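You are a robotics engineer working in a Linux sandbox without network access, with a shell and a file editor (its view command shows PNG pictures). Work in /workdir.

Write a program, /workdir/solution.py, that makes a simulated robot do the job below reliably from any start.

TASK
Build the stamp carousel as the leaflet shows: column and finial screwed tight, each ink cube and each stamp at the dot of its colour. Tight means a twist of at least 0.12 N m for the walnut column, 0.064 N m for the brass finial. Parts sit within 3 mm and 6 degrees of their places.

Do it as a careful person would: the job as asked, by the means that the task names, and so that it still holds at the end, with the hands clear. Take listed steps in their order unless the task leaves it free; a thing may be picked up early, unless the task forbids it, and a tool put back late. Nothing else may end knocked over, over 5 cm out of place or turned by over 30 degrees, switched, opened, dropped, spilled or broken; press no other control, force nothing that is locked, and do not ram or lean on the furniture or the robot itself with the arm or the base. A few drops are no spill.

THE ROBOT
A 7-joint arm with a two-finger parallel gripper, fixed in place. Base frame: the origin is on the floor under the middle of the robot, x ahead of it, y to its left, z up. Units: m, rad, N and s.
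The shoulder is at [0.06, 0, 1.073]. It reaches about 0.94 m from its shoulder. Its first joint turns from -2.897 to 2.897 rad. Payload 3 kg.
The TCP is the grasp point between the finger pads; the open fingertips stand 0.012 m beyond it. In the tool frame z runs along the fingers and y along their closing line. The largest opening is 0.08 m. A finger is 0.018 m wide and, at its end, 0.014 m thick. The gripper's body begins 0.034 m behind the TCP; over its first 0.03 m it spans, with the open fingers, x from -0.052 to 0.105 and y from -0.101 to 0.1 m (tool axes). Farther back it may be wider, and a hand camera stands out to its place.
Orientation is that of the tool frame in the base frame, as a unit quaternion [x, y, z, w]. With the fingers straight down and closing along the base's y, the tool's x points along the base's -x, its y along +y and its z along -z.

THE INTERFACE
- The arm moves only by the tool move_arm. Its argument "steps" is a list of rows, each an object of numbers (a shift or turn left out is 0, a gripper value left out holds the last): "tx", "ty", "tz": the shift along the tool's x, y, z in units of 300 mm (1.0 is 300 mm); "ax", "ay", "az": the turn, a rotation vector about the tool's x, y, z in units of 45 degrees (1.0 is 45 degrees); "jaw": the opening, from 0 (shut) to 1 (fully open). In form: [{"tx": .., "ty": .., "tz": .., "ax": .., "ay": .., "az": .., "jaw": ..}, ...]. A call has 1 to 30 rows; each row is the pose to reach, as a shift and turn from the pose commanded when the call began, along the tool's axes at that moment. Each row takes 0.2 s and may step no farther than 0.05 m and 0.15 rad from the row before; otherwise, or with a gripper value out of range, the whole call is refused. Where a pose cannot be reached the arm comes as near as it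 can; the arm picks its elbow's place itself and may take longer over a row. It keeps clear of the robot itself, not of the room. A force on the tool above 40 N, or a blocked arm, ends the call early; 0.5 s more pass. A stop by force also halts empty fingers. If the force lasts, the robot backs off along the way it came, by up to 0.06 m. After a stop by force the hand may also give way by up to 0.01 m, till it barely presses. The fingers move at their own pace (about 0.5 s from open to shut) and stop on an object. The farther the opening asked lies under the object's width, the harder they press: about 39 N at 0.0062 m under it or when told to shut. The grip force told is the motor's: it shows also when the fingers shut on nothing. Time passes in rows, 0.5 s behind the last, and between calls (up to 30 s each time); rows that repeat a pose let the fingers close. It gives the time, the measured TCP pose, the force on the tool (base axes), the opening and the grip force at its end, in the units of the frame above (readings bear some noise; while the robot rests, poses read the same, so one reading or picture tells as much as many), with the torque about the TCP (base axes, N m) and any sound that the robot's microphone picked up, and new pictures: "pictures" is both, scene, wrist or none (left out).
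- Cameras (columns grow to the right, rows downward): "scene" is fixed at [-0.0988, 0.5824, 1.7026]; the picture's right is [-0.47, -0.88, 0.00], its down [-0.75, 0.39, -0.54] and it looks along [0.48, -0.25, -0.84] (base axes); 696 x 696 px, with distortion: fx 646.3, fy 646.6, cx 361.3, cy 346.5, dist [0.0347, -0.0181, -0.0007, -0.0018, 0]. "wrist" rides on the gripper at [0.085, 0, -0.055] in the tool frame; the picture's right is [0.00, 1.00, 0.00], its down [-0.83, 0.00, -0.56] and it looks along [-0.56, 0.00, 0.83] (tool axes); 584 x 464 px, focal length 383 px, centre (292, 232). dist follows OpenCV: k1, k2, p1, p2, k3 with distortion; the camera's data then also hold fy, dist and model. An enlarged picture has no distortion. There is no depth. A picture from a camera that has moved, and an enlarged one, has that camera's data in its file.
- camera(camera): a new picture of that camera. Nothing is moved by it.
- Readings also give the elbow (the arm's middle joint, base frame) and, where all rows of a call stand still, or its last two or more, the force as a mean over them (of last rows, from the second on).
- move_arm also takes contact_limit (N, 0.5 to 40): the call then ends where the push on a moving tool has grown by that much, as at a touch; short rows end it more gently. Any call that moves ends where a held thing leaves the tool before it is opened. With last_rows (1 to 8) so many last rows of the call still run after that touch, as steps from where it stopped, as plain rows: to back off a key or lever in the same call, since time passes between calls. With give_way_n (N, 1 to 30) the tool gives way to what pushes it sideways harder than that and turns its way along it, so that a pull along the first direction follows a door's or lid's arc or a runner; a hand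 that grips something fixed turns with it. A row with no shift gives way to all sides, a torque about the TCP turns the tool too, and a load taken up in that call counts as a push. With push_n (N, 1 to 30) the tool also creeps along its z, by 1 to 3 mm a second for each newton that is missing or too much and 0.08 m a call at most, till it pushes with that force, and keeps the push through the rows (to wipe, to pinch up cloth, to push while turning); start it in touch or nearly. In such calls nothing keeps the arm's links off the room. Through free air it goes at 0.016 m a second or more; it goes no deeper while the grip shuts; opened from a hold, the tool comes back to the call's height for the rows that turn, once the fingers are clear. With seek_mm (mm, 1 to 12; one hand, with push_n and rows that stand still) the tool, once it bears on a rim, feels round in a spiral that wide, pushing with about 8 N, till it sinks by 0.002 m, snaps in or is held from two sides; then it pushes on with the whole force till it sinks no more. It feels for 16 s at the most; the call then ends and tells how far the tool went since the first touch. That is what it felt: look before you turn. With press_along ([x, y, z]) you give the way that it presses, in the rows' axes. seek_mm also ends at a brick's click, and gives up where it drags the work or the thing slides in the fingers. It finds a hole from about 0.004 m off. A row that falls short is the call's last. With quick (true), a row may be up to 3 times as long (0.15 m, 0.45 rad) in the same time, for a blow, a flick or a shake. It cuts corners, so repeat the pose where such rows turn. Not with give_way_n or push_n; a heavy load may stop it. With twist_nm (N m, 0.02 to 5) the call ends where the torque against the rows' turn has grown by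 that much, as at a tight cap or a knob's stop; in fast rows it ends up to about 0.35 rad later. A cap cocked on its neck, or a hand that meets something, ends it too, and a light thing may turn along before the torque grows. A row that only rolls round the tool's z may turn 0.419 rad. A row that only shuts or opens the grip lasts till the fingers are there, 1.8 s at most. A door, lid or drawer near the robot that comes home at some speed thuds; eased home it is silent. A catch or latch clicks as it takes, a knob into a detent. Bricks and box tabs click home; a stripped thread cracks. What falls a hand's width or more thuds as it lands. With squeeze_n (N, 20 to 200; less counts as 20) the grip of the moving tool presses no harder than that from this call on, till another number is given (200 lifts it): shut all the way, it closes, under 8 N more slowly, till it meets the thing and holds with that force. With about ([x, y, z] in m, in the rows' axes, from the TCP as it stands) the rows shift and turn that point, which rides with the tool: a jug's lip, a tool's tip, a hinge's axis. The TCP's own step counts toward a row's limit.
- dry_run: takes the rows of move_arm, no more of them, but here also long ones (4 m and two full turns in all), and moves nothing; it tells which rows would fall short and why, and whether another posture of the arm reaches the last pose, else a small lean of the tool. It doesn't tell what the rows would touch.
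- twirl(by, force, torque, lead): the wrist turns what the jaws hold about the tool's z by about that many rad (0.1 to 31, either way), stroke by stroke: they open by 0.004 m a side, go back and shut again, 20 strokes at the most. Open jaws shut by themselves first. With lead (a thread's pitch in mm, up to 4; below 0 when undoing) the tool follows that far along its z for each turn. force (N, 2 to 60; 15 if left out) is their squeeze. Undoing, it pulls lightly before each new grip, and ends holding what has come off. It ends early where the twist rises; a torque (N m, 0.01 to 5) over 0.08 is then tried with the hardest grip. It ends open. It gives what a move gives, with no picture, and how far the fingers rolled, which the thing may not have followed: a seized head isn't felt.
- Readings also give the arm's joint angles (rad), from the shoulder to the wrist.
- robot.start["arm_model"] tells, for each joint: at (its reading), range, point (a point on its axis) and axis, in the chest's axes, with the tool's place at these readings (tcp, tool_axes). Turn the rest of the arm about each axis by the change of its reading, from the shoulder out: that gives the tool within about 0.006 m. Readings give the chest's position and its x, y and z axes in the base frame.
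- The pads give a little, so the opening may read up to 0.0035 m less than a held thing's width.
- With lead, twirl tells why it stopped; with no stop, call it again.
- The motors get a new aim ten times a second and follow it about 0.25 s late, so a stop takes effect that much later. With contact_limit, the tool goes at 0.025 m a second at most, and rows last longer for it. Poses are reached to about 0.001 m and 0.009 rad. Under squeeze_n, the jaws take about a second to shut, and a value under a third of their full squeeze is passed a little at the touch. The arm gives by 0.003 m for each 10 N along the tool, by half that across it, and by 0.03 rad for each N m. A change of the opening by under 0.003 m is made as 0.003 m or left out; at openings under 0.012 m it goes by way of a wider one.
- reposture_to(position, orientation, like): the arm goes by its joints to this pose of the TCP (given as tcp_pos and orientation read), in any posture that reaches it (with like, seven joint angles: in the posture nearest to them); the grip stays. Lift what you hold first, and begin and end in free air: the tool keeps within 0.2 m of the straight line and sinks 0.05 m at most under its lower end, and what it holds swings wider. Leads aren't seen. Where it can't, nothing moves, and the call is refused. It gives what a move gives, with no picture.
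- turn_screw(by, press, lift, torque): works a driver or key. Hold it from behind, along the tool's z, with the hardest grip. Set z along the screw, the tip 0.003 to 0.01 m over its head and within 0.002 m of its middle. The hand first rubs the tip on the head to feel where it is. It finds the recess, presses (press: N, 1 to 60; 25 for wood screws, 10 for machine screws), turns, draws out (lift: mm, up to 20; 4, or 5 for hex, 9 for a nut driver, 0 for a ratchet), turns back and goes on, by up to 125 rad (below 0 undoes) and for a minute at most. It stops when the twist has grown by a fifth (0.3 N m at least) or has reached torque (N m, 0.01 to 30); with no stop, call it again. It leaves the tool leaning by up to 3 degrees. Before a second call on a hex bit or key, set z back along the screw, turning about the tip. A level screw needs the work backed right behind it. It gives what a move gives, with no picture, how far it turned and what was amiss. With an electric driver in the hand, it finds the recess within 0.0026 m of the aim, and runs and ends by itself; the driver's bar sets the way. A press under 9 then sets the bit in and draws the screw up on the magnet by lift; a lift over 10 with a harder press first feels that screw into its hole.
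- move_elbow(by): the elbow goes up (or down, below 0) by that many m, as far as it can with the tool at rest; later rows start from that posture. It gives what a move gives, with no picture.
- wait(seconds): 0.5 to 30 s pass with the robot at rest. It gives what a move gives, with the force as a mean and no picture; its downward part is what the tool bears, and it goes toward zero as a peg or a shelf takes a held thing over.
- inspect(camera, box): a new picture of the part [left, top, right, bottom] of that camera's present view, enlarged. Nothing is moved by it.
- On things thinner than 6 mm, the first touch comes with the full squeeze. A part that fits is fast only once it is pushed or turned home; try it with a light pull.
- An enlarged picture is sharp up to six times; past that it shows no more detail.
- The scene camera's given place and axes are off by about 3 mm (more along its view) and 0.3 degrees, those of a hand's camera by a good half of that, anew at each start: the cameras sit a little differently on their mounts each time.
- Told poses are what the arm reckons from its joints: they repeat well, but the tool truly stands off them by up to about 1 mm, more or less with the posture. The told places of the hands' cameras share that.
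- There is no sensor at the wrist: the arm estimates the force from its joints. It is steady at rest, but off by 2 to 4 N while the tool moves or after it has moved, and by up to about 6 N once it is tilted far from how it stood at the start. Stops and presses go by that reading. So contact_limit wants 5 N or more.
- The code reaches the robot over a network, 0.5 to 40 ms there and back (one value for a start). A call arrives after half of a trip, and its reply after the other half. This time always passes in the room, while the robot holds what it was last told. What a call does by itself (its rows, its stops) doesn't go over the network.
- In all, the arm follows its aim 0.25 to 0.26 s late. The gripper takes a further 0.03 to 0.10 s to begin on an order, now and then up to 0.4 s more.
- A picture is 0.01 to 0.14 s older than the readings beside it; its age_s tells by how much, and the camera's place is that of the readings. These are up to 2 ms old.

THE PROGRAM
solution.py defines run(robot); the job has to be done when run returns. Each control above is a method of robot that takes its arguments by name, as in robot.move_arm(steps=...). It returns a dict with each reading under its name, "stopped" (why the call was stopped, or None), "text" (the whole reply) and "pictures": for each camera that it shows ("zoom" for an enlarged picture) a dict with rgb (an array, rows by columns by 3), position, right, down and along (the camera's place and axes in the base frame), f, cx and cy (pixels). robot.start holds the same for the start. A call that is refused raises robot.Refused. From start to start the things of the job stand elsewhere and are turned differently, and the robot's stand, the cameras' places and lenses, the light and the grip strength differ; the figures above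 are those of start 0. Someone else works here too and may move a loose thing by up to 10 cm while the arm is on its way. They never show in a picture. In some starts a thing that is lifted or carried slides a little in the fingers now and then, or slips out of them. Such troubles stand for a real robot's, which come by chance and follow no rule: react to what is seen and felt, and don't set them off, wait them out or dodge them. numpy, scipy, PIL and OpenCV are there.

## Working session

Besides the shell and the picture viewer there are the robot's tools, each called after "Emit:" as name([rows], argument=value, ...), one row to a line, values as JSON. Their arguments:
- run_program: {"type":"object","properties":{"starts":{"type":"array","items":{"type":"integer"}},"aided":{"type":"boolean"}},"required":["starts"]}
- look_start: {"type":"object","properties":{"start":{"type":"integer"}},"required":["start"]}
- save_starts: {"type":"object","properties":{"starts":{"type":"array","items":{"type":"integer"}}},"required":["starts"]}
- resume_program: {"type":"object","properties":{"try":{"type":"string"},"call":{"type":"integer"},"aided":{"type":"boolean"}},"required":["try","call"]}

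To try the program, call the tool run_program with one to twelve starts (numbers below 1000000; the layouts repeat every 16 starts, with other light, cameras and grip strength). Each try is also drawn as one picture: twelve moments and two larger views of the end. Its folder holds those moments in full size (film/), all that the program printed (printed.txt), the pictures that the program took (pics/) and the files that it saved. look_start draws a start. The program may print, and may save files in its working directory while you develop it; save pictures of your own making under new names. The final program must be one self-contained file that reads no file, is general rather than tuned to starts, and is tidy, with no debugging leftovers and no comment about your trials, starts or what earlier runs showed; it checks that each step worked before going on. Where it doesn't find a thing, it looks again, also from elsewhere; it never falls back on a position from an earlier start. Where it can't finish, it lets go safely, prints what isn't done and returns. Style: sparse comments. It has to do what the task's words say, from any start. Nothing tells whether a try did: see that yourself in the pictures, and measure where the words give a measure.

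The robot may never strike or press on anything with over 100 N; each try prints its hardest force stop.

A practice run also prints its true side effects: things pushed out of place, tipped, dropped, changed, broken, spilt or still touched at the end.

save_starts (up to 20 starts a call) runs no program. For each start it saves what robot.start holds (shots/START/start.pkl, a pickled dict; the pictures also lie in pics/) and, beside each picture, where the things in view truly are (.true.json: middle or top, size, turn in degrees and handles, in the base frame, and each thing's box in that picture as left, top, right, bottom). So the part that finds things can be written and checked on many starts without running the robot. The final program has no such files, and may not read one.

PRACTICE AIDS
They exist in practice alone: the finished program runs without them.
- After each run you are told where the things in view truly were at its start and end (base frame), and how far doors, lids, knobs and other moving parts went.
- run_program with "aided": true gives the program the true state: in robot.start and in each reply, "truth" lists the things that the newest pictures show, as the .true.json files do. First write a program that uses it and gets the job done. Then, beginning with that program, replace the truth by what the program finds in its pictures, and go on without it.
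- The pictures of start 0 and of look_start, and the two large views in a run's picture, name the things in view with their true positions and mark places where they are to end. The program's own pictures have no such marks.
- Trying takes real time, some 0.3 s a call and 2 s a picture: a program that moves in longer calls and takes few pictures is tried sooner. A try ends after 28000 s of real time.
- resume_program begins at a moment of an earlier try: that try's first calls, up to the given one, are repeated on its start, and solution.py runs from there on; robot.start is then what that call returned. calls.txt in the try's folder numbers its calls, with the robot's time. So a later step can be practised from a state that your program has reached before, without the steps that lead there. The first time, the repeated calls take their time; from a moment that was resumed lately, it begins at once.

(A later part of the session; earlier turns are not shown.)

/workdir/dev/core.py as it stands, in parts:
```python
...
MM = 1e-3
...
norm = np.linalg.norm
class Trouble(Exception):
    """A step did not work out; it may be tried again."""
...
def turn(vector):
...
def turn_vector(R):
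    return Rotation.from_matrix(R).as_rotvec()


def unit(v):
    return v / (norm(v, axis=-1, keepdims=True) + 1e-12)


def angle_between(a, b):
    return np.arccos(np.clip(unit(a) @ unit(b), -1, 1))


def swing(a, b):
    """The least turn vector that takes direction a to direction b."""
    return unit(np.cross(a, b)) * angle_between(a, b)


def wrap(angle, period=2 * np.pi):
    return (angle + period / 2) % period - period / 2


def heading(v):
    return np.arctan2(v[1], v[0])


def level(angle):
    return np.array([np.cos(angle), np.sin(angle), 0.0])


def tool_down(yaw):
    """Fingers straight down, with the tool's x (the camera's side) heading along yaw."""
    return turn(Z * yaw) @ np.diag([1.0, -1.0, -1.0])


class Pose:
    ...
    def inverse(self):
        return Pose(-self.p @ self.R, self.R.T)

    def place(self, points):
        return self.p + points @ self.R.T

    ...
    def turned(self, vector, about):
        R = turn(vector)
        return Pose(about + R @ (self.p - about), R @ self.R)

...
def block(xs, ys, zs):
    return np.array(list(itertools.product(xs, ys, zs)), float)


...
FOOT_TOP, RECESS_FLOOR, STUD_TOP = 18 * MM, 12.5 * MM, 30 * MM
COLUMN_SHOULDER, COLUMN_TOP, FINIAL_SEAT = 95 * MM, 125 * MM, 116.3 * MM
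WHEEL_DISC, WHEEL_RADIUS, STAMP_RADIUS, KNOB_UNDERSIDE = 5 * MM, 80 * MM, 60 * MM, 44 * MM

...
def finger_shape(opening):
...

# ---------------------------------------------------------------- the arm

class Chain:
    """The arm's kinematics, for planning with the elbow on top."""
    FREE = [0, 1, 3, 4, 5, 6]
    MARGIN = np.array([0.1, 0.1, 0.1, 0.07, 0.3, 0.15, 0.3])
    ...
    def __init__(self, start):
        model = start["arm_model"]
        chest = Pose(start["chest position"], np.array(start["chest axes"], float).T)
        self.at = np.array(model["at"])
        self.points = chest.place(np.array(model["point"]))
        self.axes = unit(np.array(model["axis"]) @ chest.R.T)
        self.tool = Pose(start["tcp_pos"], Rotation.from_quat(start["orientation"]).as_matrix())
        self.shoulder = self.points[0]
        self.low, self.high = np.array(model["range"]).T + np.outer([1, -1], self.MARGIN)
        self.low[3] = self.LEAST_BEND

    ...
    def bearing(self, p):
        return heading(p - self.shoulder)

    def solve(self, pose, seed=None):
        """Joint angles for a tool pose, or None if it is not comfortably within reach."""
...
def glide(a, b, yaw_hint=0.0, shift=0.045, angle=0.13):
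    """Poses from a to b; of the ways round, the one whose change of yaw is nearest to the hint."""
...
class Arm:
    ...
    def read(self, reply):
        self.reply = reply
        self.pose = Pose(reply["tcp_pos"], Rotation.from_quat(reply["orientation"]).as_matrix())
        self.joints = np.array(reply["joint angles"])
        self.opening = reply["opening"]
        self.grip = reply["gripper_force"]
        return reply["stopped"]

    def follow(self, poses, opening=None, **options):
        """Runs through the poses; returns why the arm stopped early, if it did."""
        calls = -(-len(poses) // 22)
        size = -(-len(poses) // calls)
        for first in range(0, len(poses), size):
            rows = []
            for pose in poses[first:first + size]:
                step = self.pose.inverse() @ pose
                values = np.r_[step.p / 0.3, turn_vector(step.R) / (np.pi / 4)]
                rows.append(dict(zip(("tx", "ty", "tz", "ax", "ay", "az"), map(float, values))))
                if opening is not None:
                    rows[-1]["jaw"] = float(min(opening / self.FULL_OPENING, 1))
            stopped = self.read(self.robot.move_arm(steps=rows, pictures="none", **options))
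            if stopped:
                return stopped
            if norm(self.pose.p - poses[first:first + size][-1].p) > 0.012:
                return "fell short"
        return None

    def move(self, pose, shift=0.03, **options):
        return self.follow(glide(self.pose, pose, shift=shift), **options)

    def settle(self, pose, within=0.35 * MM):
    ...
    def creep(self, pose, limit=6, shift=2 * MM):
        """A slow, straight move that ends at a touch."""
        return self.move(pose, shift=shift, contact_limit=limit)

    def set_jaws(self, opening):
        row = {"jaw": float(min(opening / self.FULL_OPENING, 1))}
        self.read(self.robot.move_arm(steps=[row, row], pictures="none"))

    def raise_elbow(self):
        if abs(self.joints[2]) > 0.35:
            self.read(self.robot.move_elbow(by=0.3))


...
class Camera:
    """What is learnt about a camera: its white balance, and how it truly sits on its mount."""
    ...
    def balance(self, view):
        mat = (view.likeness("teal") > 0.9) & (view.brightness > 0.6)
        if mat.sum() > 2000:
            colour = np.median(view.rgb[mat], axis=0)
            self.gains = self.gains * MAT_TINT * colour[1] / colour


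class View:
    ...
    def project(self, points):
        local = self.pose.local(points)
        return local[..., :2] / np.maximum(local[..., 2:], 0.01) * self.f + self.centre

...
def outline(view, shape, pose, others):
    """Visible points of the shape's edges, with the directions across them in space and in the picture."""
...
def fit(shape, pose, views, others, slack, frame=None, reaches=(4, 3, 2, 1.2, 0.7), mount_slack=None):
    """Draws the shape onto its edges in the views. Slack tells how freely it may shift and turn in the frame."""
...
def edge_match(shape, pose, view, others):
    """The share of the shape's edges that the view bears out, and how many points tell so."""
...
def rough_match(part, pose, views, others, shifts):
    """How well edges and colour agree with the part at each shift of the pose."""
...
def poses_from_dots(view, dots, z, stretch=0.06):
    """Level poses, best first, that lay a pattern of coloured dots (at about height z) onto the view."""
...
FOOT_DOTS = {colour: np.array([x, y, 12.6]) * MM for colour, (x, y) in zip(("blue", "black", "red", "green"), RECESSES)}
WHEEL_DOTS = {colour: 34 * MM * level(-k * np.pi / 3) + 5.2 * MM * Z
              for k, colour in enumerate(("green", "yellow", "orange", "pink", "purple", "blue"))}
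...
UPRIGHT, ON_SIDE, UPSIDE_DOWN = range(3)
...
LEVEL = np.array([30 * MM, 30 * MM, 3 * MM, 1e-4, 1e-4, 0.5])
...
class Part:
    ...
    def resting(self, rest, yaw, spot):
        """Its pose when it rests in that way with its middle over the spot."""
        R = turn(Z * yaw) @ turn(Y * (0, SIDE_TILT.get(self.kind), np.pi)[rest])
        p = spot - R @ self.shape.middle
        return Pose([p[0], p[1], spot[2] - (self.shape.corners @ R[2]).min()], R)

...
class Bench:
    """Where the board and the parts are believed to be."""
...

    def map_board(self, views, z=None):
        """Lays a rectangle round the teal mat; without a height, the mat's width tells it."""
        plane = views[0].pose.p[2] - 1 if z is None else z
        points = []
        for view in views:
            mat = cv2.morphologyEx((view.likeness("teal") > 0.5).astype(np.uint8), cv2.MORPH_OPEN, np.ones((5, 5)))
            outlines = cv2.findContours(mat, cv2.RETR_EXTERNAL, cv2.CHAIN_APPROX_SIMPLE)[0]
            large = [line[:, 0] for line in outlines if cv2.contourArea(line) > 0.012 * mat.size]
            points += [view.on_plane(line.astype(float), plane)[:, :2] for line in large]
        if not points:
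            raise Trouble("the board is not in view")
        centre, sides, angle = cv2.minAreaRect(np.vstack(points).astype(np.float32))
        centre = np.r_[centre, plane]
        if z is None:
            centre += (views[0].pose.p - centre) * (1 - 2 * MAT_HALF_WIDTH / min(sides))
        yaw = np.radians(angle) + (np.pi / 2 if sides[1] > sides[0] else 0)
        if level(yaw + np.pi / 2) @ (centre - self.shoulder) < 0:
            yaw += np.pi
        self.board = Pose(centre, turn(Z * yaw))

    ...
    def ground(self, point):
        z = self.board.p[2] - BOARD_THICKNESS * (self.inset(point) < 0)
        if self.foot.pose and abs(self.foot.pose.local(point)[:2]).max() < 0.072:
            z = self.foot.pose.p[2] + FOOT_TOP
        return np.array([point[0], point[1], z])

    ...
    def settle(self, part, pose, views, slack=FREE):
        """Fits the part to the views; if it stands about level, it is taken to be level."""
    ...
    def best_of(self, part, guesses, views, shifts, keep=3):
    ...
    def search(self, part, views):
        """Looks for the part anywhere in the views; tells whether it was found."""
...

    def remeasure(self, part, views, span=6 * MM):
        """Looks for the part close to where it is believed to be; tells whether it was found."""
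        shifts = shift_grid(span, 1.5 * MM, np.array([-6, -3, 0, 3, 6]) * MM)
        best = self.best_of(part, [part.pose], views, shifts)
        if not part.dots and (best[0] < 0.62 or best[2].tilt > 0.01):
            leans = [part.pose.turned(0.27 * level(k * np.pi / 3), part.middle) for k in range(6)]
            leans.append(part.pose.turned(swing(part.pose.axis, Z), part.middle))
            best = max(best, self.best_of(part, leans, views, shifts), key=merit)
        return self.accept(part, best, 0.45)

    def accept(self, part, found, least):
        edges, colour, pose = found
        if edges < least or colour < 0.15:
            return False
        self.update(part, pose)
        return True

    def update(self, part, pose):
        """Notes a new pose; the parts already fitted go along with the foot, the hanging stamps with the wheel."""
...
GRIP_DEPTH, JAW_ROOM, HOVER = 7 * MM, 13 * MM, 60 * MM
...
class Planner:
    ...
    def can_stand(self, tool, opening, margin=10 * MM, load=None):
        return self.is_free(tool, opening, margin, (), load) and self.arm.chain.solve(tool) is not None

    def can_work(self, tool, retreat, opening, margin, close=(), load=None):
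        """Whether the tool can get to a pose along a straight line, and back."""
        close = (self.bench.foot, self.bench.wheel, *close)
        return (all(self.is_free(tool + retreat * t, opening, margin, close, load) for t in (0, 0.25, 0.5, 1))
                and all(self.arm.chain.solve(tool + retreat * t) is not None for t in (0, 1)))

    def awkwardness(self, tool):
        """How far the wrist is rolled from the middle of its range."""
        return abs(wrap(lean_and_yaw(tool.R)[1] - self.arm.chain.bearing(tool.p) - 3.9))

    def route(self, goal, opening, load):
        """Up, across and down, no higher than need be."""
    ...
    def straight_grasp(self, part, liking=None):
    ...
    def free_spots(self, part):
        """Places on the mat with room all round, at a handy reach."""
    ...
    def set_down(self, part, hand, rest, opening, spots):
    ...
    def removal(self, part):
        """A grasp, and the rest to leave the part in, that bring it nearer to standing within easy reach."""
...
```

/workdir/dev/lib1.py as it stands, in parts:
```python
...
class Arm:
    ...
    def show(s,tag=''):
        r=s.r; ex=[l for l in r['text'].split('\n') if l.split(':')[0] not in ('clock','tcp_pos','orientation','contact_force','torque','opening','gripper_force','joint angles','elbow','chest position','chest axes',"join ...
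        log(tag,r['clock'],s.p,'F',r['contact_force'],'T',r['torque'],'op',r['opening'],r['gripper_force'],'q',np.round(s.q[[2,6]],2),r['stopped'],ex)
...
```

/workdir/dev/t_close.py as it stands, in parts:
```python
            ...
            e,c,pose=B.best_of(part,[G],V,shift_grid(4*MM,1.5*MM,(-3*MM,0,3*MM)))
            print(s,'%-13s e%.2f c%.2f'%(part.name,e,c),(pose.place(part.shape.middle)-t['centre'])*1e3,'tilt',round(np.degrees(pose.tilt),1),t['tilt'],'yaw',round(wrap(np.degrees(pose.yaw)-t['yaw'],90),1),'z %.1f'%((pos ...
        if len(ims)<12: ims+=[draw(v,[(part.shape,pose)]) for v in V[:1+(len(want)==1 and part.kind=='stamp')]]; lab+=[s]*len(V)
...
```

```bash
cd /workdir/dev; cat > src/f_worker.py <<'E'


# ---------------------------------------------------------------- looking, picking and carrying

IN_HAND = np.array([0.6 * MM, 0.6 * MM, 3 * MM, 0.02, 0.15, 0.03])
MOUNT_SLACK = np.array([2 * MM, 2 * MM, 2 * MM, 0.004, 0.004, 0.004])


class Worker:
    def __init__(self, robot):
        self.robot = robot
        self.arm = Arm(robot)
        self.bench = Bench(self.arm.chain.shoulder)
        self.planner = Planner(self.bench, self.arm)
        pictures = robot.start["pictures"]
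        self.wrist, self.scene = (Camera(name, np.array(pictures[name]["rgb"].shape[1::-1]))
                                  for name in ("wrist", "scene"))
        self.lens = View(pictures["wrist"], self.wrist)
        self.mount = self.arm.pose.inverse() @ self.lens.told
        self.held = self.grasp = self.in_hand = None
        self.lost = set()

    @property
    def load(self):
        return self.held and (self.held, self.in_hand)

    def look(self, point=None, radius=None):
        """A picture from the hand; enlarged, if a point is given."""
        if point is None:
            picture = self.robot.camera(camera="wrist")["pictures"]["wrist"]
        else:
            size, local = self.wrist.size, (self.arm.pose @ self.mount).local(point)
            half = np.round(size * np.clip(radius * self.lens.f / local[2] / size[1], 1 / 12, 1 / 2))
            centre = np.round(np.clip(local[:2] / local[2] * self.lens.f + self.lens.centre, half, size - half))
            box = [int(value) for value in (*(centre - half), *(centre + half))]
            picture = self.robot.inspect(camera="wrist", box=box)["pictures"]["zoom"]
        if self.held:
            self.held.pose = self.arm.pose @ self.in_hand
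        return View(picture, self.wrist, (finger_shape(self.arm.opening).pieces, self.arm.pose))

    def look_at(self, part):
        return self.look(part.middle, part.shape.radius + 14 * MM)

    def overview(self):
        reply = self.robot.inspect(camera="scene", box=[0, 0, *map(int, self.scene.size)])
        return View(reply["pictures"]["zoom"], self.scene)

    def viewpoint(self, point, yaw, slants, distance):
        """A tool pose from which the camera looks at the point, at the first of the slants that can be had."""
        for slant in slants:
            R = tool_down(yaw) @ turn(Y * (angle_between(self.mount.axis, Z) - slant))
            tool = Pose(point - R @ (self.mount.axis * distance + self.mount.p), R)
            if self.planner.can_stand(tool, self.arm.opening, 20 * MM, self.load):
                return tool
        return None

    def check(self, stopped=None):
        """Raises if the load has gone, or if the arm was stopped."""
        if self.held and (self.arm.opening < self.grasp.width - 6 * MM or self.arm.grip < 3):
            part, self.held = self.held, None
            part.pose = None
            self.lost.add(part)
            raise Trouble(f"the {part.name} slipped out of the fingers")
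        if stopped:
            raise Trouble(stopped)

    def travel(self, goal):
        arm = self.arm
        for leg in self.planner.route(goal, arm.opening, self.load):
            stopped = arm.follow(leg)
            self.check(stopped if stopped != FELL_SHORT else None)
        arm.raise_elbow()
        if norm(arm.pose.p - goal.p) > 5 * MM or norm(arm.pose.R - goal.R) > 0.07:
            self.check(arm.reposture(goal))

    # ------------------------------------------------------------ finding things

    def sweep(self, along, out=-0.04, yaw=0.0, distance=0.42):
        """Pictures of the bench from above, at places along the board."""
        board, views = self.bench.board, []
        points = [board.place(np.array([x, out, 0])) for x in along]
        if norm(points[-1] - self.arm.pose.p) < norm(points[0] - self.arm.pose.p):
            points.reverse()
        for point in points:
            tools = (self.viewpoint(point, board.yaw - np.pi / 2 + yaw + more, (0.3, 0.45, 0.6, 0.15, 0.75), distance)
                     for more in (0, 0.6, -0.6, 1.2, -1.2))
            tool = next((tool for tool in tools if tool), None)
            if tool:
                self.travel(tool)
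                views.append(self.look())
        return views

    def survey(self):
        bench = self.bench
        self.arm.set_jaws(Arm.FULL_OPENING)
        self.scene.balance(self.overview())
        bench.map_board([self.overview()])
        views = self.sweep((-0.27, 0, 0.27))
        self.wrist.balance(views[len(views) // 2])
        views = [View(view.picture, self.wrist, view.fingers) for view in views]
        poses = [pose for view in views for pose in poses_from_dots(view, FOOT_DOTS, bench.board.p[2] + 0.012, 0.12)]
        if not poses or not bench.accept(bench.foot, bench.best_of(bench.foot, poses[:4], views, np.zeros((1, 3))), 0.3):
            raise Trouble("the foot is not in view")
        bench.map_board(views + [self.overview()], bench.foot.pose.p[2])
        for part in bench.parts[1:]:
            if not bench.search(part, views):
                self.lost.add(part)
        self.calibrate()
        bench.map_board(views + [self.overview()], bench.foot.pose.p[2])
        for part in bench.others(bench.foot, bench.peg):
            part.pose = bench.settle(part, part.pose, views)

    def calibrate(self):
        """Learns how the camera sits on the hand, from pictures of the foot taken all round."""
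        foot, views = self.bench.foot, []
        centre = foot.pose.p + Z * FOOT_TOP
        for yaw, slant in ((1.7, 0.6), (2.4, 0.2), (3.1, 0.6), (3.9, 0.9), (4.6, 0.6), (5.3, 0.2), (6.0, 0.6)):
            tools = (self.viewpoint(centre, self.arm.chain.bearing(centre) + yaw, [slant], distance)
                     for distance in (0.23, 0.28, 0.33))
            tool = next((tool for tool in tools if tool), None)
            if tool:
                self.travel(tool)
                views.append(self.look())
        others = self.bench.others(foot)
        pose = fit(foot.shape, foot.pose, views, others, LEVEL, reaches=(6, 5, 4, 3, 2, 1.2, 0.7), mount_slack=MOUNT_SLACK)
        if len(views) < 3 or min(edge_match(foot.shape, pose, view, others)[0] for view in views) < 0.4:
            self.wrist.correction = Pose(np.zeros(3))
            raise Trouble("the pictures of the foot disagree")
        foot.pose = pose

    def find(self, part):
        """Looks for a part from here, and then from farther and farther afield."""
        self.lost.add(part)
        looks = (lambda: [self.look()],
                 lambda: self.sweep((-0.27, 0, 0.27)),
                 lambda: [self.overview()],
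                 lambda: self.sweep((-0.42, -0.14, 0.14, 0.42), 0.06, 0.9, 0.36),
                 lambda: self.sweep((-0.42, -0.14, 0.14, 0.42), -0.1, -0.9, 0.36))
        for look in looks:
            views = look()
            if views and self.bench.search(part, views):
                self.lost.discard(part)
                return
        raise Trouble(f"the {part.name} is nowhere to be seen")

    def look_twice(self, tool, take):
        """Pictures from a place to the side, and then from the tool pose itself."""
        planner, views = self.planner, []
        sides = [tool.turned(tool.axis * angle, tool.p) for angle in (1, -1, 0.6, -0.6)]
        sides[:2] = sorted(sides[:2], key=planner.awkwardness)
        sides += [tool + (0.04 * Z + 0.07 * level(k * np.pi / 3)) for k in range(6)]
        side = next((pose for pose in sides if planner.can_stand(pose, self.arm.opening)), None)
        for pose in (side, tool) if side else (tool,):
            self.travel(pose)
            views.append(take())
        return views

    # ------------------------------------------------------------ handling things

    def choose_grasp(self, part, liking=None):
        """A grasp, and the rest to set the part down in; no rest, if it can be fitted from that grasp."""
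        grasp = self.planner.straight_grasp(part, liking)
        return (grasp, None) if grasp else self.planner.removal(part)

    def fetch(self, part, just_move=False):
        """Takes the part by its proper grip, after standing it up or bringing it nearer if need be."""
        bench = self.bench
        for _ in range(12):
            if part in self.lost:
                self.find(part)
            grasp, rest = self.choose_grasp(part)
            if not grasp:
                self.make_room(part)
                continue
            self.arm.set_jaws(Arm.FULL_OPENING)
            before = part.middle
            if not bench.remeasure(part, self.look_twice(grasp.hover, lambda: self.look_at(part))):
                self.find(part)
                continue
            grasp, rest = self.planner.removal(part) if just_move else self.choose_grasp(part, grasp)
            if not grasp or norm(part.middle - before) > 8 * MM:
                continue
            self.take(part, grasp)
            if rest is None:
                return
            self.put_aside(rest)
            if just_move:
                return
        raise Trouble(f"the {part.name} cannot be taken")

    def make_room(self, part):
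        """Moves the nearest neighbour that can be moved out of the way."""
        neighbours = [other for other in self.bench.others(part, self.bench.foot, self.bench.peg)
                      if not other.placed and norm(other.middle - part.middle) < other.shape.radius + 0.1]
        for other in sorted(neighbours, key=lambda other: norm(other.middle - part.middle)):
            if self.planner.removal(other)[0]:
                return self.fetch(other, just_move=True)
        self.lost.add(part)
        raise Trouble(f"the hand cannot get at the {part.name}")

    def take(self, part, grasp):
        arm = self.arm
        if norm(arm.pose.p - grasp.hover.p) > 10 * MM or norm(arm.pose.R - grasp.hover.R) > 0.2:
            self.travel(grasp.hover)
        self.check(arm.follow(glide(arm.pose, grasp.hover) * 2, opening=grasp.opening))
        self.check(arm.creep(grasp.tool, limit=8, shift=5 * MM))
        self.check(arm.settle(grasp.tool))
        in_hand = arm.pose.inverse() @ part.pose
        arm.set_jaws(0)
        if not -4.5 * MM < arm.opening - grasp.width < 1.5 * MM:
            self.lost.add(part)
            raise Trouble(f"the fingers did not close on the {part.name}")
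        if part is self.bench.column and not self.bench.peg.pose:
            self.bench.peg.pose = part.pose
        self.held, self.grasp, self.in_hand = part, grasp, in_hand
        part.placed = False
        if self.bench.hangs(part):
            self.check(arm.creep(arm.pose + Z * STAMP_LIFT))
            self.check(arm.creep(arm.pose + unit((part.pose.p - self.bench.wheel.pose.p) * [1, 1, 0]) * 0.045))
        self.check(arm.move(arm.pose + Z * 22 * MM, shift=8 * MM))

    def measure_load(self):
        """Finds how the part sits in the fingers now."""
        part, tool = self.held, self.arm.pose
        part.pose = tool @ self.in_hand
        view = self.look_at(part)
        grip = tool @ Pose(Z * GRIP_DEPTH)

        def fitted(guess):
            pose = fit(part.shape, guess, [view], [], IN_HAND, grip, reaches=(2, 1.2, 0.7, 0.5))
            return edge_match(part.shape, pose, view, [])[0], pose

        best = fitted(part.pose)
        if best[0] < 0.6:
            slides = block(np.arange(-3, 4) * 1.5, [0], np.arange(-2, 14) * 1.2) * MM @ tool.R.T
            ranked = []
            for pitch in np.arange(-12, 13) * 0.04:
                pose = part.pose.turned(tool.R[:, 1] * pitch, grip.p)
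                scores = sum(rough_match(part, pose, [view], [], slides))
                ranked.append((scores.max(), pose + slides[scores.argmax()]))
            ranked.sort(key=lambda entry: -entry[0])
            best = max(best, *(fitted(pose) for _, pose in ranked[:3]), key=lambda entry: entry[0])
        if best[0] < 0.3:
            raise Trouble(f"the {part.name} is not as expected in the fingers")
        part.pose = best[1]
        self.in_hand = tool.inverse() @ part.pose

    def carrying(self, point, yaw):
        """The tool pose, of that yaw, at which the load stands upright on the point."""
        R = tool_down(yaw)
        R = turn(swing(R @ self.in_hand.axis, Z)) @ R
        return Pose(point - R @ self.in_hand.p, R)

    def lower(self, tool, beyond=3 * MM):
        """Goes down to the tool pose till the load touches; tells how far above that pose it did."""
        self.arm.creep(tool + -Z * beyond)
        self.check()
        return self.arm.pose.p[2] - tool.p[2]

    def release(self):
        part, self.held = self.held, None
        part.pose = self.arm.pose @ self.in_hand
        self.arm.set_jaws(self.grasp.opening)

    def withdraw(self, distance=HOVER):
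        self.check(self.arm.move(self.arm.pose + -distance * self.arm.pose.axis, shift=0.02))

    def put_aside(self, rest):
        part, planner = self.held, self.planner
        part.pose = self.arm.pose @ self.in_hand
        spots = planner.free_spots(part)
        tool = planner.set_down(part, self.in_hand.inverse(), rest, self.grasp.opening, spots)
        if not tool:
            raise Trouble(f"there is no place to put the {part.name}")
        self.travel(tool + Z * 20 * MM)
        self.measure_load()
        better = planner.set_down(part, self.in_hand.inverse(), rest, self.grasp.opening, spots) or tool
        if norm(better.p - tool.p) > 15 * MM or norm(better.R - tool.R) > 0.3:
            self.travel(better + Z * 20 * MM)
        self.check(self.arm.move(better + Z * 8 * MM, shift=0.01))
        self.lower(better)
        self.release()
        self.withdraw()
        yaw = part.pose.yaw if rest == UPRIGHT else heading(part.pose.axis)
        part.pose = part.resting(rest, yaw, self.bench.ground(part.middle))
E
cat > src/g_job.py <<'E'


# ---------------------------------------------------------------- the job

THREADS = {  # pitch in mm, twist to tighten with, height of the TCP on the part, height of its seat on the foot
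    "column": (1.25, 0.2, 97 * MM, FOOT_TOP), "finial": (1.0, 0.12, 15 * MM, FOOT_TOP + FINIAL_SEAT)}


class Job(Worker):
    def home(self, part):
        """Where the part belongs."""
        foot, wheel = self.bench.foot.pose, self.bench.wheel.pose
        if part.kind == "cube":
            return foot @ Pose(FOOT_DOTS[part.colour] * [1, 1, 0] + Z * RECESS_FLOOR)
        if part.kind == "stamp":
            out = heading(WHEEL_DOTS[part.colour])
            return wheel @ Pose(level(out) * STAMP_RADIUS + Z * (WHEEL_DISC - KNOB_UNDERSIDE), turn(Z * out))
        if part.kind == "wheel":
            return foot @ Pose(Z * (FOOT_TOP + COLUMN_SHOULDER), turn(Z * np.pi / 2))
        if part.kind == "finial":
            return wheel @ Pose(Z * (FINIAL_SEAT - COLUMN_SHOULDER))
        return foot @ Pose(Z * FOOT_TOP)

    def base_of(self, part):
        return self.bench.wheel if part.kind in ("stamp", "finial") else self.bench.foot

    def is_home(self, part):
        home = self.home(part)
        miss = part.pose.p - home.p
        twist = wrap(part.pose.yaw - home.yaw, np.pi / 2) if part.kind == "cube" else 0
        return norm(miss[:2]) < 2.5 * MM and abs(miss[2]) < 2 * MM and max(part.pose.tilt, abs(twist)) < 0.08

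    def fitting_pose(self, part):
        """The tool pose at which the load would be at home."""
        home, planner = self.home(part), self.planner
        twist = -heading(tool_down(0) @ self.in_hand.R[:, 0])
        if part.kind == "cube":
            yaws = sorted(home.yaw + twist + np.arange(4) * np.pi / 2,
                          key=lambda yaw: planner.awkwardness(self.carrying(home.p, yaw)))
        elif part.kind == "stamp":
            yaws = home.yaw + np.array([0, 0.35, -0.35, 0.7, -0.7, np.pi])
        elif part.kind == "wheel":
            yaws = home.yaw + twist + np.array([0, 0.3, -0.3, 0.6, -0.6, 0.9, -0.9])
        else:
            yaws = self.arm.chain.bearing(home.p) + np.array([3.9, 4.6, 3.2, 5.3])
        for margin, yaw in itertools.product((8 * MM, 3 * MM), yaws):
            tool = self.carrying(home.p, yaw)
            if planner.can_work(tool, Z * HOVER, self.grasp.opening, margin, self.bench.fitted(), self.load):
                return tool
        raise Trouble(f"the hand cannot get to the place of the {part.name}")

    def approach(self, part, offset):
        """Brings the load near its place and measures both; returns the tool pose that takes it home."""
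        base = self.base_of(part)
        for _ in range(4):
            tool = self.fitting_pose(part)
            self.travel(tool + offset(tool))
            self.measure_load()
            if angle_between(self.in_hand.axis, -Z) > 0.15:
                raise Trouble(f"the {part.name} has turned in the fingers")
            if not self.bench.remeasure(base, [self.look()]):
                self.find(base)
                continue
            better = self.fitting_pose(part)
            if norm(better.p - tool.p) < 8 * MM and norm(better.R - tool.R) < 0.2:
                return better
        raise Trouble(f"the {base.name} cannot be made out")

    def insert(self, part, tool, rim):
        """Lowers the load past a rim that high above the tool pose, feeling for the way in if it is caught."""
        arm = self.arm
        above = tool + Z * (rim + 4 * MM)
        self.check(arm.move(above, shift=0.01))
        self.check(arm.settle(above))
        if self.lower(tool) > 2 * MM:
            self.check(arm.seek())
            if arm.pose.p[2] - tool.p[2] > 2 * MM:
                self.check(arm.move(above, shift=0.01))
                raise Trouble(f"the {part.name} does not go in")

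    def confirm(self, part):
        """Looks from two sides whether the part is at home."""
        base = self.base_of(part)
        views = self.look_twice(self.arm.pose, self.look)
        part.placed = True
        if not self.bench.remeasure(base, views):
            self.lost.add(base)
        elif not self.bench.remeasure(part, views, span=3 * MM):
            self.lost.add(part)
        elif self.is_home(part):
            return
        part.placed = False
        raise Trouble(f"the {part.name} is not in its place")

    def seat_cube(self, cube):
        self.fetch(cube)
        tool = self.approach(cube, lambda tool: Z * 45 * MM)
        self.insert(cube, tool, FOOT_TOP - RECESS_FLOOR)
        self.release()
        self.withdraw(0.08)
        self.confirm(cube)

    def mount_wheel(self, wheel):
        self.fetch(wheel)
        rise = COLUMN_TOP - COLUMN_SHOULDER
        tool = self.approach(wheel, lambda tool: Z * (rise + 20 * MM) - tool.R @ [0.06, 0.085, 0])
        self.check(self.arm.move(tool + Z * (rise + 20 * MM)))
        self.insert(wheel, tool, rise)
        self.release()
        self.withdraw(0.1)
        self.confirm(wheel)

    def start_thread(self, part):
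        self.fetch(part)
        tool = self.approach(part, lambda tool: Z * 40 * MM)
        self.insert(part, tool + Z * 5.5 * MM, 6 * MM)
        pose, axis = self.arm.pose, self.home(part).p
        self.check(self.arm.follow([pose.turned(-Z * a, axis) + -Z * a * 0.2 * MM for a in np.arange(1, 13) * 0.125]))
        self.release()

    def screw_on(self, part):
        arm = self.arm
        lead, torque, grip_height, _ = THREADS[part.kind]
        if part in self.lost or norm((part.pose.p - self.home(part).p)[:2]) > 3 * MM or part.pose.tilt > 0.15:
            self.start_thread(part)
        home = self.home(part).p
        height, firm = max(part.pose.p[2] - home[2], 0), 0
        for _ in range(12):
            tool = Pose(home + Z * (height + grip_height), tool_down(arm.chain.bearing(home) + 4.9))
            arm.set_jaws(42 * MM)
            self.travel(tool)
            self.check(arm.settle(tool))
            rolled, tight = arm.twirl(10, lead, torque)
            height = max(height - rolled / (2 * np.pi) * lead * MM, 0)
            firm = firm + 1 if tight else 0
            if firm >= 2 and rolled < 0.4:
                break
        arm.set_jaws(42 * MM)
        self.withdraw(0.08)
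        part.pose = Pose(home)
        self.confirm(part)
        if firm < 2:
            part.placed = False
            raise Trouble(f"the {part.name} does not get tight")

    def hang_stamp(self, stamp):
        arm = self.arm
        self.fetch(stamp)
        entry = lambda: self.home(stamp).R[:, 0] * 46 * MM + Z * STAMP_LIFT
        tool = self.approach(stamp, lambda tool: entry() + Z * 40 * MM)
        outside = tool + entry()
        self.check(arm.move(outside, shift=0.015))
        self.check(arm.settle(outside))
        if arm.creep(tool + Z * STAMP_LIFT, shift=4 * MM):
            self.check(arm.move(outside, shift=0.01))
            raise Trouble(f"the {stamp.name} does not go into its notch")
        self.check(arm.settle(tool + Z * STAMP_LIFT))
        self.lower(tool, beyond=-0.3 * MM)
        self.release()
        self.withdraw(0.08)
        self.confirm(stamp)

    def free_hand(self):
        """Sets down what is held, and rises."""
        arm = self.arm
        for rest in (UPRIGHT, ON_SIDE):
            try:
                self.check()
                if self.held:
                    self.put_aside(rest)
            except Trouble:
                pass
        if self.held:
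            part = self.held
            self.travel(Pose(self.planner.free_spots(part)[0] + Z * 0.15, arm.pose.R))
            arm.creep(arm.pose + -Z * 0.15, shift=5 * MM)
            self.release()
            self.lost.add(part)
        arm.set_jaws(min(arm.opening + JAW_ROOM, Arm.FULL_OPENING))
        arm.move(arm.pose + -0.05 * arm.pose.axis, shift=0.015)

    def attempt(self, step, *arguments, tries=5):
        for _ in range(tries):
            try:
                for base in (self.bench.foot, self.bench.wheel):
                    if base in self.lost and arguments and base is self.base_of(arguments[0]):
                        self.find(base)
                step(*arguments)
                return True
            except (Trouble, self.robot.Refused) as trouble:
                print(f"Trying again: {trouble}")
                if self.bench.board:
                    self.free_hand()
        return False

    def build(self):
        bench = self.bench
        steps = [(self.seat_cube, cube) for cube in bench.cubes]
        steps += [(self.screw_on, bench.column), (self.mount_wheel, bench.wheel), (self.screw_on, bench.finial)]
        steps += [(self.hang_stamp, stamp) for stamp in bench.stamps]
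        if self.attempt(self.survey):
            for step, part in steps:
                if not self.attempt(step, part) and part.kind not in ("cube", "stamp"):
                    break
            self.sweep([0])
        return [part.name for _, part in steps if not part.placed]


def run(robot):
    missing = Job(robot).build()
    print("Not done: " + ", ".join(missing) if missing else "The carousel is built.")
E
python - <<'E'
p='src/b_arm.py'; s=open(p).read()
s=s.replace('return "fell short"','return FELL_SHORT').replace('''# ---------------------------------------------------------------- the arm
''','''# ---------------------------------------------------------------- the arm

FELL_SHORT = "the arm fell short"

''')
s+='''
    def reposture(self, pose):
        joints = self.chain.solve(pose)
        like = {} if joints is None else {"like": joints.tolist()}
        return self.read(self.robot.reposture_to(
            position=pose.p.tolist(), orientation=Rotation.from_matrix(pose.R).as_quat().tolist(), **like))

    def seek(self):
        """Feels round for the hole that the load has just missed."""
        self.read(self.robot.move_arm(steps=[{"tz": 0.0}] * 3, push_n=6, seek_mm=3, pictures="none"))

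    def twirl(self, by, lead, torque):
        """Returns how far the fingers rolled, and whether they met that torque."""
        stopped = self.read(self.robot.twirl(by=by, lead=lead, torque=torque))
        return abs(self.reply.get("fingers rolled", 0)), "torque asked for" in (stopped or "")
'''
open(p,'w').write(s)
p='src/a_geometry.py'; s=open(p).read()
s=s.replace("WHEEL_DISC, WHEEL_RADIUS, STAMP_RADIUS, KNOB_UNDERSIDE = 5 * MM, 80 * MM, 60 * MM, 44 * MM","WHEEL_DISC, STAMP_RADIUS, KNOB_UNDERSIDE, STAMP_LIFT = 5 * MM, 60 * MM, 44 * MM, 9 * MM")
open(p,'w').write(s)
p='src/d_bench.py'; s=open(p).read()
s=s.replace('''    def map_board(''','''    def fitted(self):
        return [part for part in self.parts if part.placed]

    def hangs(self, part):
        """Whether it is a stamp whose neck is in a notch of the mounted wheel."""
        if part.kind != "stamp" or not self.wheel.placed:
            return False
        x, y, z = self.wheel.pose.local(part.pose.p)
        return np.hypot(x, y) < 0.085 and -0.05 < z < -0.02

    def map_board(''')
open(p,'w').write(s)
E
cat > tail.py <<'E'


# ================================================================ DEV ONLY
import time as _time, pickle as _pickle, traceback as _tb
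np.set_printoptions(precision=1, suppress=True, linewidth=200)
_LOG = open("log.txt", "w", buffering=1)
_S = {"job": None, "truth": {}, "n": 0, "clock": 0}
def _log(*a): print("%4d %6.1f" % (_S["n"], _S["clock"]), *a, file=_LOG)
def _tru(part):
    for n, t in _S["truth"].items():
        if n.split()[-1] == part.kind and (part.colour is None or n.split()[0] == part.colour): return t
def _desc(part, pose):
    if pose is None: return "None"
    m = pose.place(part.shape.middle); t = _tru(part)
    s = "%s tilt %.1f yaw %.1f" % (m * 1e3, np.degrees(pose.tilt), np.degrees(pose.yaw))
    return s + ("  ERR %s ttilt %s" % ((m - t["centre"]) * 1e3, t["tilt"]) if t else "")
class _Robot:
    def __init__(s, r): s._r = r; s.start = r.start; s.Refused = r.Refused; s.take(r.start)
    def take(s, r):
        _S["clock"] = r.get("clock", _S["clock"])
        if r.get("truth"): _S["truth"].update({t["name"]: t for t in r["truth"]})
    def __getattr__(s, n):
        def f(**k):
            try: r = getattr(s._r, n)(**k)
            except s._r.Refused as e: _log("REFUSED", n, e); raise
            _S["n"] += 1; s.take(r)
            std = ("clock", "tcp_pos", "orientation", "contact_force", "torque", "opening", "gripper_force", "joint angles", "elbow", "chest", "stops so far", "mean force", "truth", "pic")
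            ex = [l[:150] for l in r["text"].split("\n") if l and not l.startswith(std)] if n not in ("camera", "inspect") else []
            if ex or n in ("reposture_to", "move_elbow"): _log("   ", n, np.array(r["tcp_pos"]) * 1e3, "F", r["contact_force"], "q", np.round(r["joint angles"], 1), "op", r["opening"], ex)
            return r
        return f
def _wrap(cls, name, post=None, pre=None):
    f = getattr(cls, name)
    def g(self, *a, **k):
        if pre: pre(self, *a, **k)
        r = f(self, *a, **k)
        if post: post(self, r, *a, **k)
        return r
    setattr(cls, name, g)
def _draw(tag, part, pose, views, others):
    ims = []
    for v in views[:3]:
        im = v.picture["rgb"].copy()
        if pose is not None:
            for x, y in v.project(outline(v, part.shape, pose, others)[0]): cv2.circle(im, (int(x * 8), int(y * 8)), 5, (255, 0, 255), -1, cv2.LINE_AA, 3)
        ims.append(cv2.resize(im, (584, 464)))
    cv2.imwrite("v%04d_%s_%s.jpg" % (_S["n"], tag, part.name.replace(" ", "_")), np.hstack(ims)[..., ::-1])
_wrap(Bench, "accept", pre=lambda s, part, found, least: (_log("  accept", part.name, "e%.2f c%.2f" % found[:2], _desc(part, found[2])), _S.update(last=found[2])))
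_wrap(Bench, "remeasure", post=lambda s, r, part, views, **k: _draw("rem" if r else "REMFAIL", part, _S["last"] or part.pose, views, s.others(part, s.peg)))
_wrap(Bench, "search", post=lambda s, r, part, views, **k: _S["n"] > 40 and _draw("search" if r else "SEARCHFAIL", part, _S["last"], views, s.others(part, s.peg)))
_wrap(Worker, "look", post=lambda s, r, *a, **k: _S.update(view=r))
_wrap(Worker, "measure_load", pre=lambda s: _S.update(ih=s.in_hand), post=lambda s, r: (_log("  load", s.held.name, "e%.2f" % edge_match(s.held.shape, s.held.pose, _S["view"], [])[0], "d", (s.in_hand.p - _S["ih"].p) * 1e3, "rot", np.degrees(turn_vector(s.in_hand.R @ _S["ih"].R.T)), "p", s.in_hand.p * 1e3, _desc(s.held, s.held.pose)), _draw("load", s.held, s.held.pose, [_S["view"]], [])))
_wrap(Worker, "take", pre=lambda s, part, g: _log(" take", part.name, g.style[0], "pitch %.0f lean %.0f" % (np.degrees(g.style[1]), np.degrees(g.lean))), post=lambda s, r, *a: _log("  opening", s.arm.opening, s.arm.grip))
_wrap(Worker, "lower", post=lambda s, r, *a, **k: _log("  lowered to %.1f" % (r * 1e3)))
_wrap(Worker, "put_aside", pre=lambda s, rest: _log(" put_aside", rest))
_wrap(Worker, "find", pre=lambda s, part: _log(" FIND", part.name))
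_wrap(Worker, "calibrate", post=lambda s, r: _log(" mount", s.wrist.correction.p * 1e3, turn_vector(s.wrist.correction.R) * 1e3, _desc(s.bench.foot, s.bench.foot.pose)))
_wrap(Job, "is_home", post=lambda s, r, part: _log("  home?", r, part.name, s.home(part).local(part.pose.p) * 1e3))
_wrap(Job, "attempt", pre=lambda s, step, *a, **k: _log("STEP", step.__name__, *[p.name for p in a]))
_init = Trouble.__init__
def _ti(s, *a): _log("TROUBLE", *a); _init(s, *a)
Trouble.__init__ = _ti
_run = run
def run(robot):
    t = _time.process_time()
    try: _run(_Robot(robot))
    except Exception: _log(_tb.format_exc()); raise
    _log("END cpu %.0f" % (_time.process_time() - t))
E
cat > build.sh <<'E'
#!/bin/bash
cd /workdir; cat dev/src/[a-z]_*.py > dev/core.py
if [ "$1" = final ]; then cp dev/core.py solution.py; else cat dev/core.py dev/tail.py $1 > solution.py; fi
E
./build.sh; python -m pyflakes core.py 2>/dev/null; python -c "import core"; wc core.py
```

```text
 1570  8454 73005 core.py
```

Emit:
run_program(starts=[2,9], aided=true)

```text
start 2: the program ran to its end; ended at 1223 s after 912 calls; force stops 0; side effects: ink red on the floor; picture: runs/011_start2/film.png
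truly, at the start (base frame, m): carousel foot middle [0.276, 0.546, 0.764], turned 0.0 degrees; red ink cube middle [0.141, 0.551, 0.759], turned 8.0 degrees; green ink cube middle [0.133, 0.407, 0.759], turned -38.0 degrees; blue ink cube middle [0.141, 0.621, 0.759], turned 8.0 degrees; black ink cube middle [0.141, 0.476, 0.759], turned -6.0 degrees; notched wheel middle [-0.087, 0.59, 0.759], turned -90.0 degrees; pink flower stamp middle [0.586, 0.611, 0.781], turned 0.0 degrees; orange flower stamp middle [0.508, 0.436, 0.781], turned -21.0 degrees; yellow flower stamp middle [0.591, 0.531, 0.781], turned 0.0 degrees; green flower stamp middle [0.636, 0.455, 0.781], turned 155.0 degrees; blue flower stamp middle [0.491, 0.636, 0.781], turned -89.0 degrees; purple flower stamp middle [0.521, 0.562, 0.781], turned 136.0 degrees; walnut column middle [0.411, 0.606, 0.811], turned 0.0 degrees; brass finial middle [0.412, 0.424, 0.759], turned 97.0 degrees; teal craft board middle [0.276, 0.536, 0.751], turned 0.0 degrees
truly, at the end (base frame, m): carousel foot middle [0.276, 0.546, 0.764], turned 0.0 degrees; green ink cube middle [0.32, 0.502, 0.771], turned -91.0 degrees; blue ink cube middle [0.32, 0.59, 0.771], turned -89.0 degrees; black ink cube middle [0.433, 0.517, 0.759], turned -90.0 degrees; notched wheel middle [-0.087, 0.591, 0.759], turned -90.0 degrees; pink flower stamp middle [0.586, 0.611, 0.781], turned 0.0 degrees; orange flower stamp middle [0.509, 0.436, 0.781], turned -21.0 degrees; yellow flower stamp middle [0.591, 0.531, 0.781], turned 0.0 degrees; green flower stamp middle [0.636, 0.455, 0.781], turned 155.0 degrees; blue flower stamp middle [0.491, 0.636, 0.781], turned -89.0 degrees; purple flower stamp middle [0.521, 0.562, 0.781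], turned 136.0 degrees; walnut column middle [0.276, 0.546, 0.829], turned 7.0 degrees; brass finial middle [0.412, 0.424, 0.759], turned 97.0 degrees; teal craft board middle [0.276, 0.536, 0.751], turned 0.0 degrees
Trying again: the black cube is not in its place
Trying again: the hand cannot get at the black cube
Trying again: the hand cannot get at the black cube
Trying again: the black cube cannot be taken
Trying again: the hand cannot get to the place of the black cube
Trying again: the hand cannot get to the place of the green cube
Trying again: the green cube has turned in the fingers
Trying again: the red cube slipped out of the fingers
Trying again: the red cube is nowhere to be seen
Trying again: the red cube is nowhere to be seen
Trying again: the red cube is nowhere to be seen
Trying again: the red cube is nowhere to be seen
Trying again: the walnut column does not go in
Trying again: the walnut column does not go in
Trying again: the walnut column does not go in
Trying again: the walnut column is not in its place
Trying again: the foot is nowhere to be seen
Not done: black cube, red cube, walnut column, wheel, brass finial, yellow stamp, orange stamp, pink stamp, purple stamp, blue stamp, green stamp

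start 9: the program crashed; ended at 1302 s after 1095 calls; force stops 0; side effects: none; picture: runs/011_start9/film.png
truly, at the start (base frame, m): carousel foot middle [0.17, 0.511, 0.764], turned 0.0 degrees; red ink cube middle [0.035, 0.516, 0.759], turned 8.0 degrees; green ink cube middle [-0.011, 0.389, 0.759], turned 113.0 degrees; blue ink cube middle [0.022, 0.63, 0.759], turned 54.0 degrees; black ink cube middle [0.011, 0.458, 0.759], turned 166.0 degrees; notched wheel middle [-0.162, 0.473, 0.759], turned 56.0 degrees; pink flower stamp middle [0.48, 0.576, 0.781], turned 0.0 degrees; orange flower stamp middle [0.368, 0.384, 0.781], turned 38.0 degrees; yellow flower stamp middle [0.503, 0.484, 0.781], turned -174.0 degrees; green flower stamp middle [0.437, 0.375, 0.781], turned 126.0 degrees; blue flower stamp middle [0.385, 0.581, 0.781], turned 0.0 degrees; purple flower stamp middle [0.39, 0.501, 0.781], turned 0.0 degrees; walnut column middle [0.305, 0.571, 0.811], turned 0.0 degrees; brass finial middle [0.305, 0.451, 0.759], turned 0.0 degrees; teal craft board middle [0.17, 0.501, 0.751], turned 0.0 degrees
truly, at the end (base frame, m): carousel foot middle [0.17, 0.51, 0.764], turned 0.0 degrees; red ink cube middle [0.01, 0.54, 0.759], turned 60.0 degrees; green ink cube middle [0.214, 0.466, 0.771], turned 89.0 degrees; blue ink cube middle [0.214, 0.553, 0.771], turned -90.0 degrees; black ink cube middle [0.126, 0.553, 0.771], turned 90.0 degrees; notched wheel middle [-0.162, 0.473, 0.759], turned 56.0 degrees; pink flower stamp middle [0.48, 0.576, 0.781], turned 0.0 degrees; orange flower stamp middle [0.368, 0.384, 0.781], turned 38.0 degrees; yellow flower stamp middle [0.503, 0.484, 0.781], turned -174.0 degrees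; green flower stamp middle [0.437, 0.375, 0.781], turned 126.0 degrees; blue flower stamp middle [0.385, 0.581, 0.781], turned 0.0 degrees; purple flower stamp middle [0.39, 0.501, 0.781], turned 0.0 degrees; walnut column middle [0.305, 0.571, 0.811], turned 0.0 degrees; brass finial middle [0.305, 0.451, 0.759], turned 0.0 degrees; teal craft board middle [0.17, 0.501, 0.751], turned 0.0 degrees
Trying again: the black cube is not in its place
Trying again: the black cube cannot be taken
Trying again: the black cube cannot be taken
Trying again: the black cube cannot be taken
Trying again: the black cube cannot be taken
Trying again: the foot is nowhere to be seen
Trying again: the arm was blocked (arm near the robot's body); the commanded pose is now the measured one
Trying again: stopped in row 1: the arm was blocked (arm near the robot's body); the commanded pose is now the measured one
Trying again: stopped in row 1: the arm was blocked (arm near the robot's body); the commanded pose is now the measured one
Trying again: stopped in row 1: the arm was blocked (arm near the robot's body); the commanded pose is now the measured one
Trying again: stopped in row 1: the arm was blocked (arm near the robot's body); the commanded pose is now the measured one
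Trying again: stopped in row 1: the arm was blocked (arm near the robot's body); the commanded pose is now the measured one
Trying again: stopped in row 1: the arm was blocked (arm near the robot's body); the commanded pose is now the measured one
Trying again: stopped in row 1: the arm was blocked (arm near the robot's body); the commanded pose is now the measured one
Trying again: stopped in row 1: the arm was blocked (arm near the robot's body); the commanded pose is now the measured one
Traceback (most recent call last):
  File "solution.py", line 1636, in run
    try: _run(_Robot(robot))
         ~~~~^^^^^^^^^^^^^^^
  File "solution.py", line 1569, in run
    missing = Job(robot).build()
  File "solution.py", line 1564, in build
    self.sweep([0])
    ~~~~~~~~~~^^^^^
  File "solution.py", line 1163, in sweep
    self.travel(tool)
    ~~~~~~~~~~~^^^^^^
  File "solution.py", line 1145, in travel
    self.check(stopped if stopped != FELL_SHORT else None)
    ~~~~~~~~~~^^^^^^^^^^^^^^^^^^^^^^^^^^^^^^^^^^^^^^^^^^^^
  File "solution.py", line 1139, in check
    raise Trouble(stopped)
<run_path>.Trouble: stopped in row 1: the arm was blocked (arm near the robot's body); the commanded pose is now the measured one
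```

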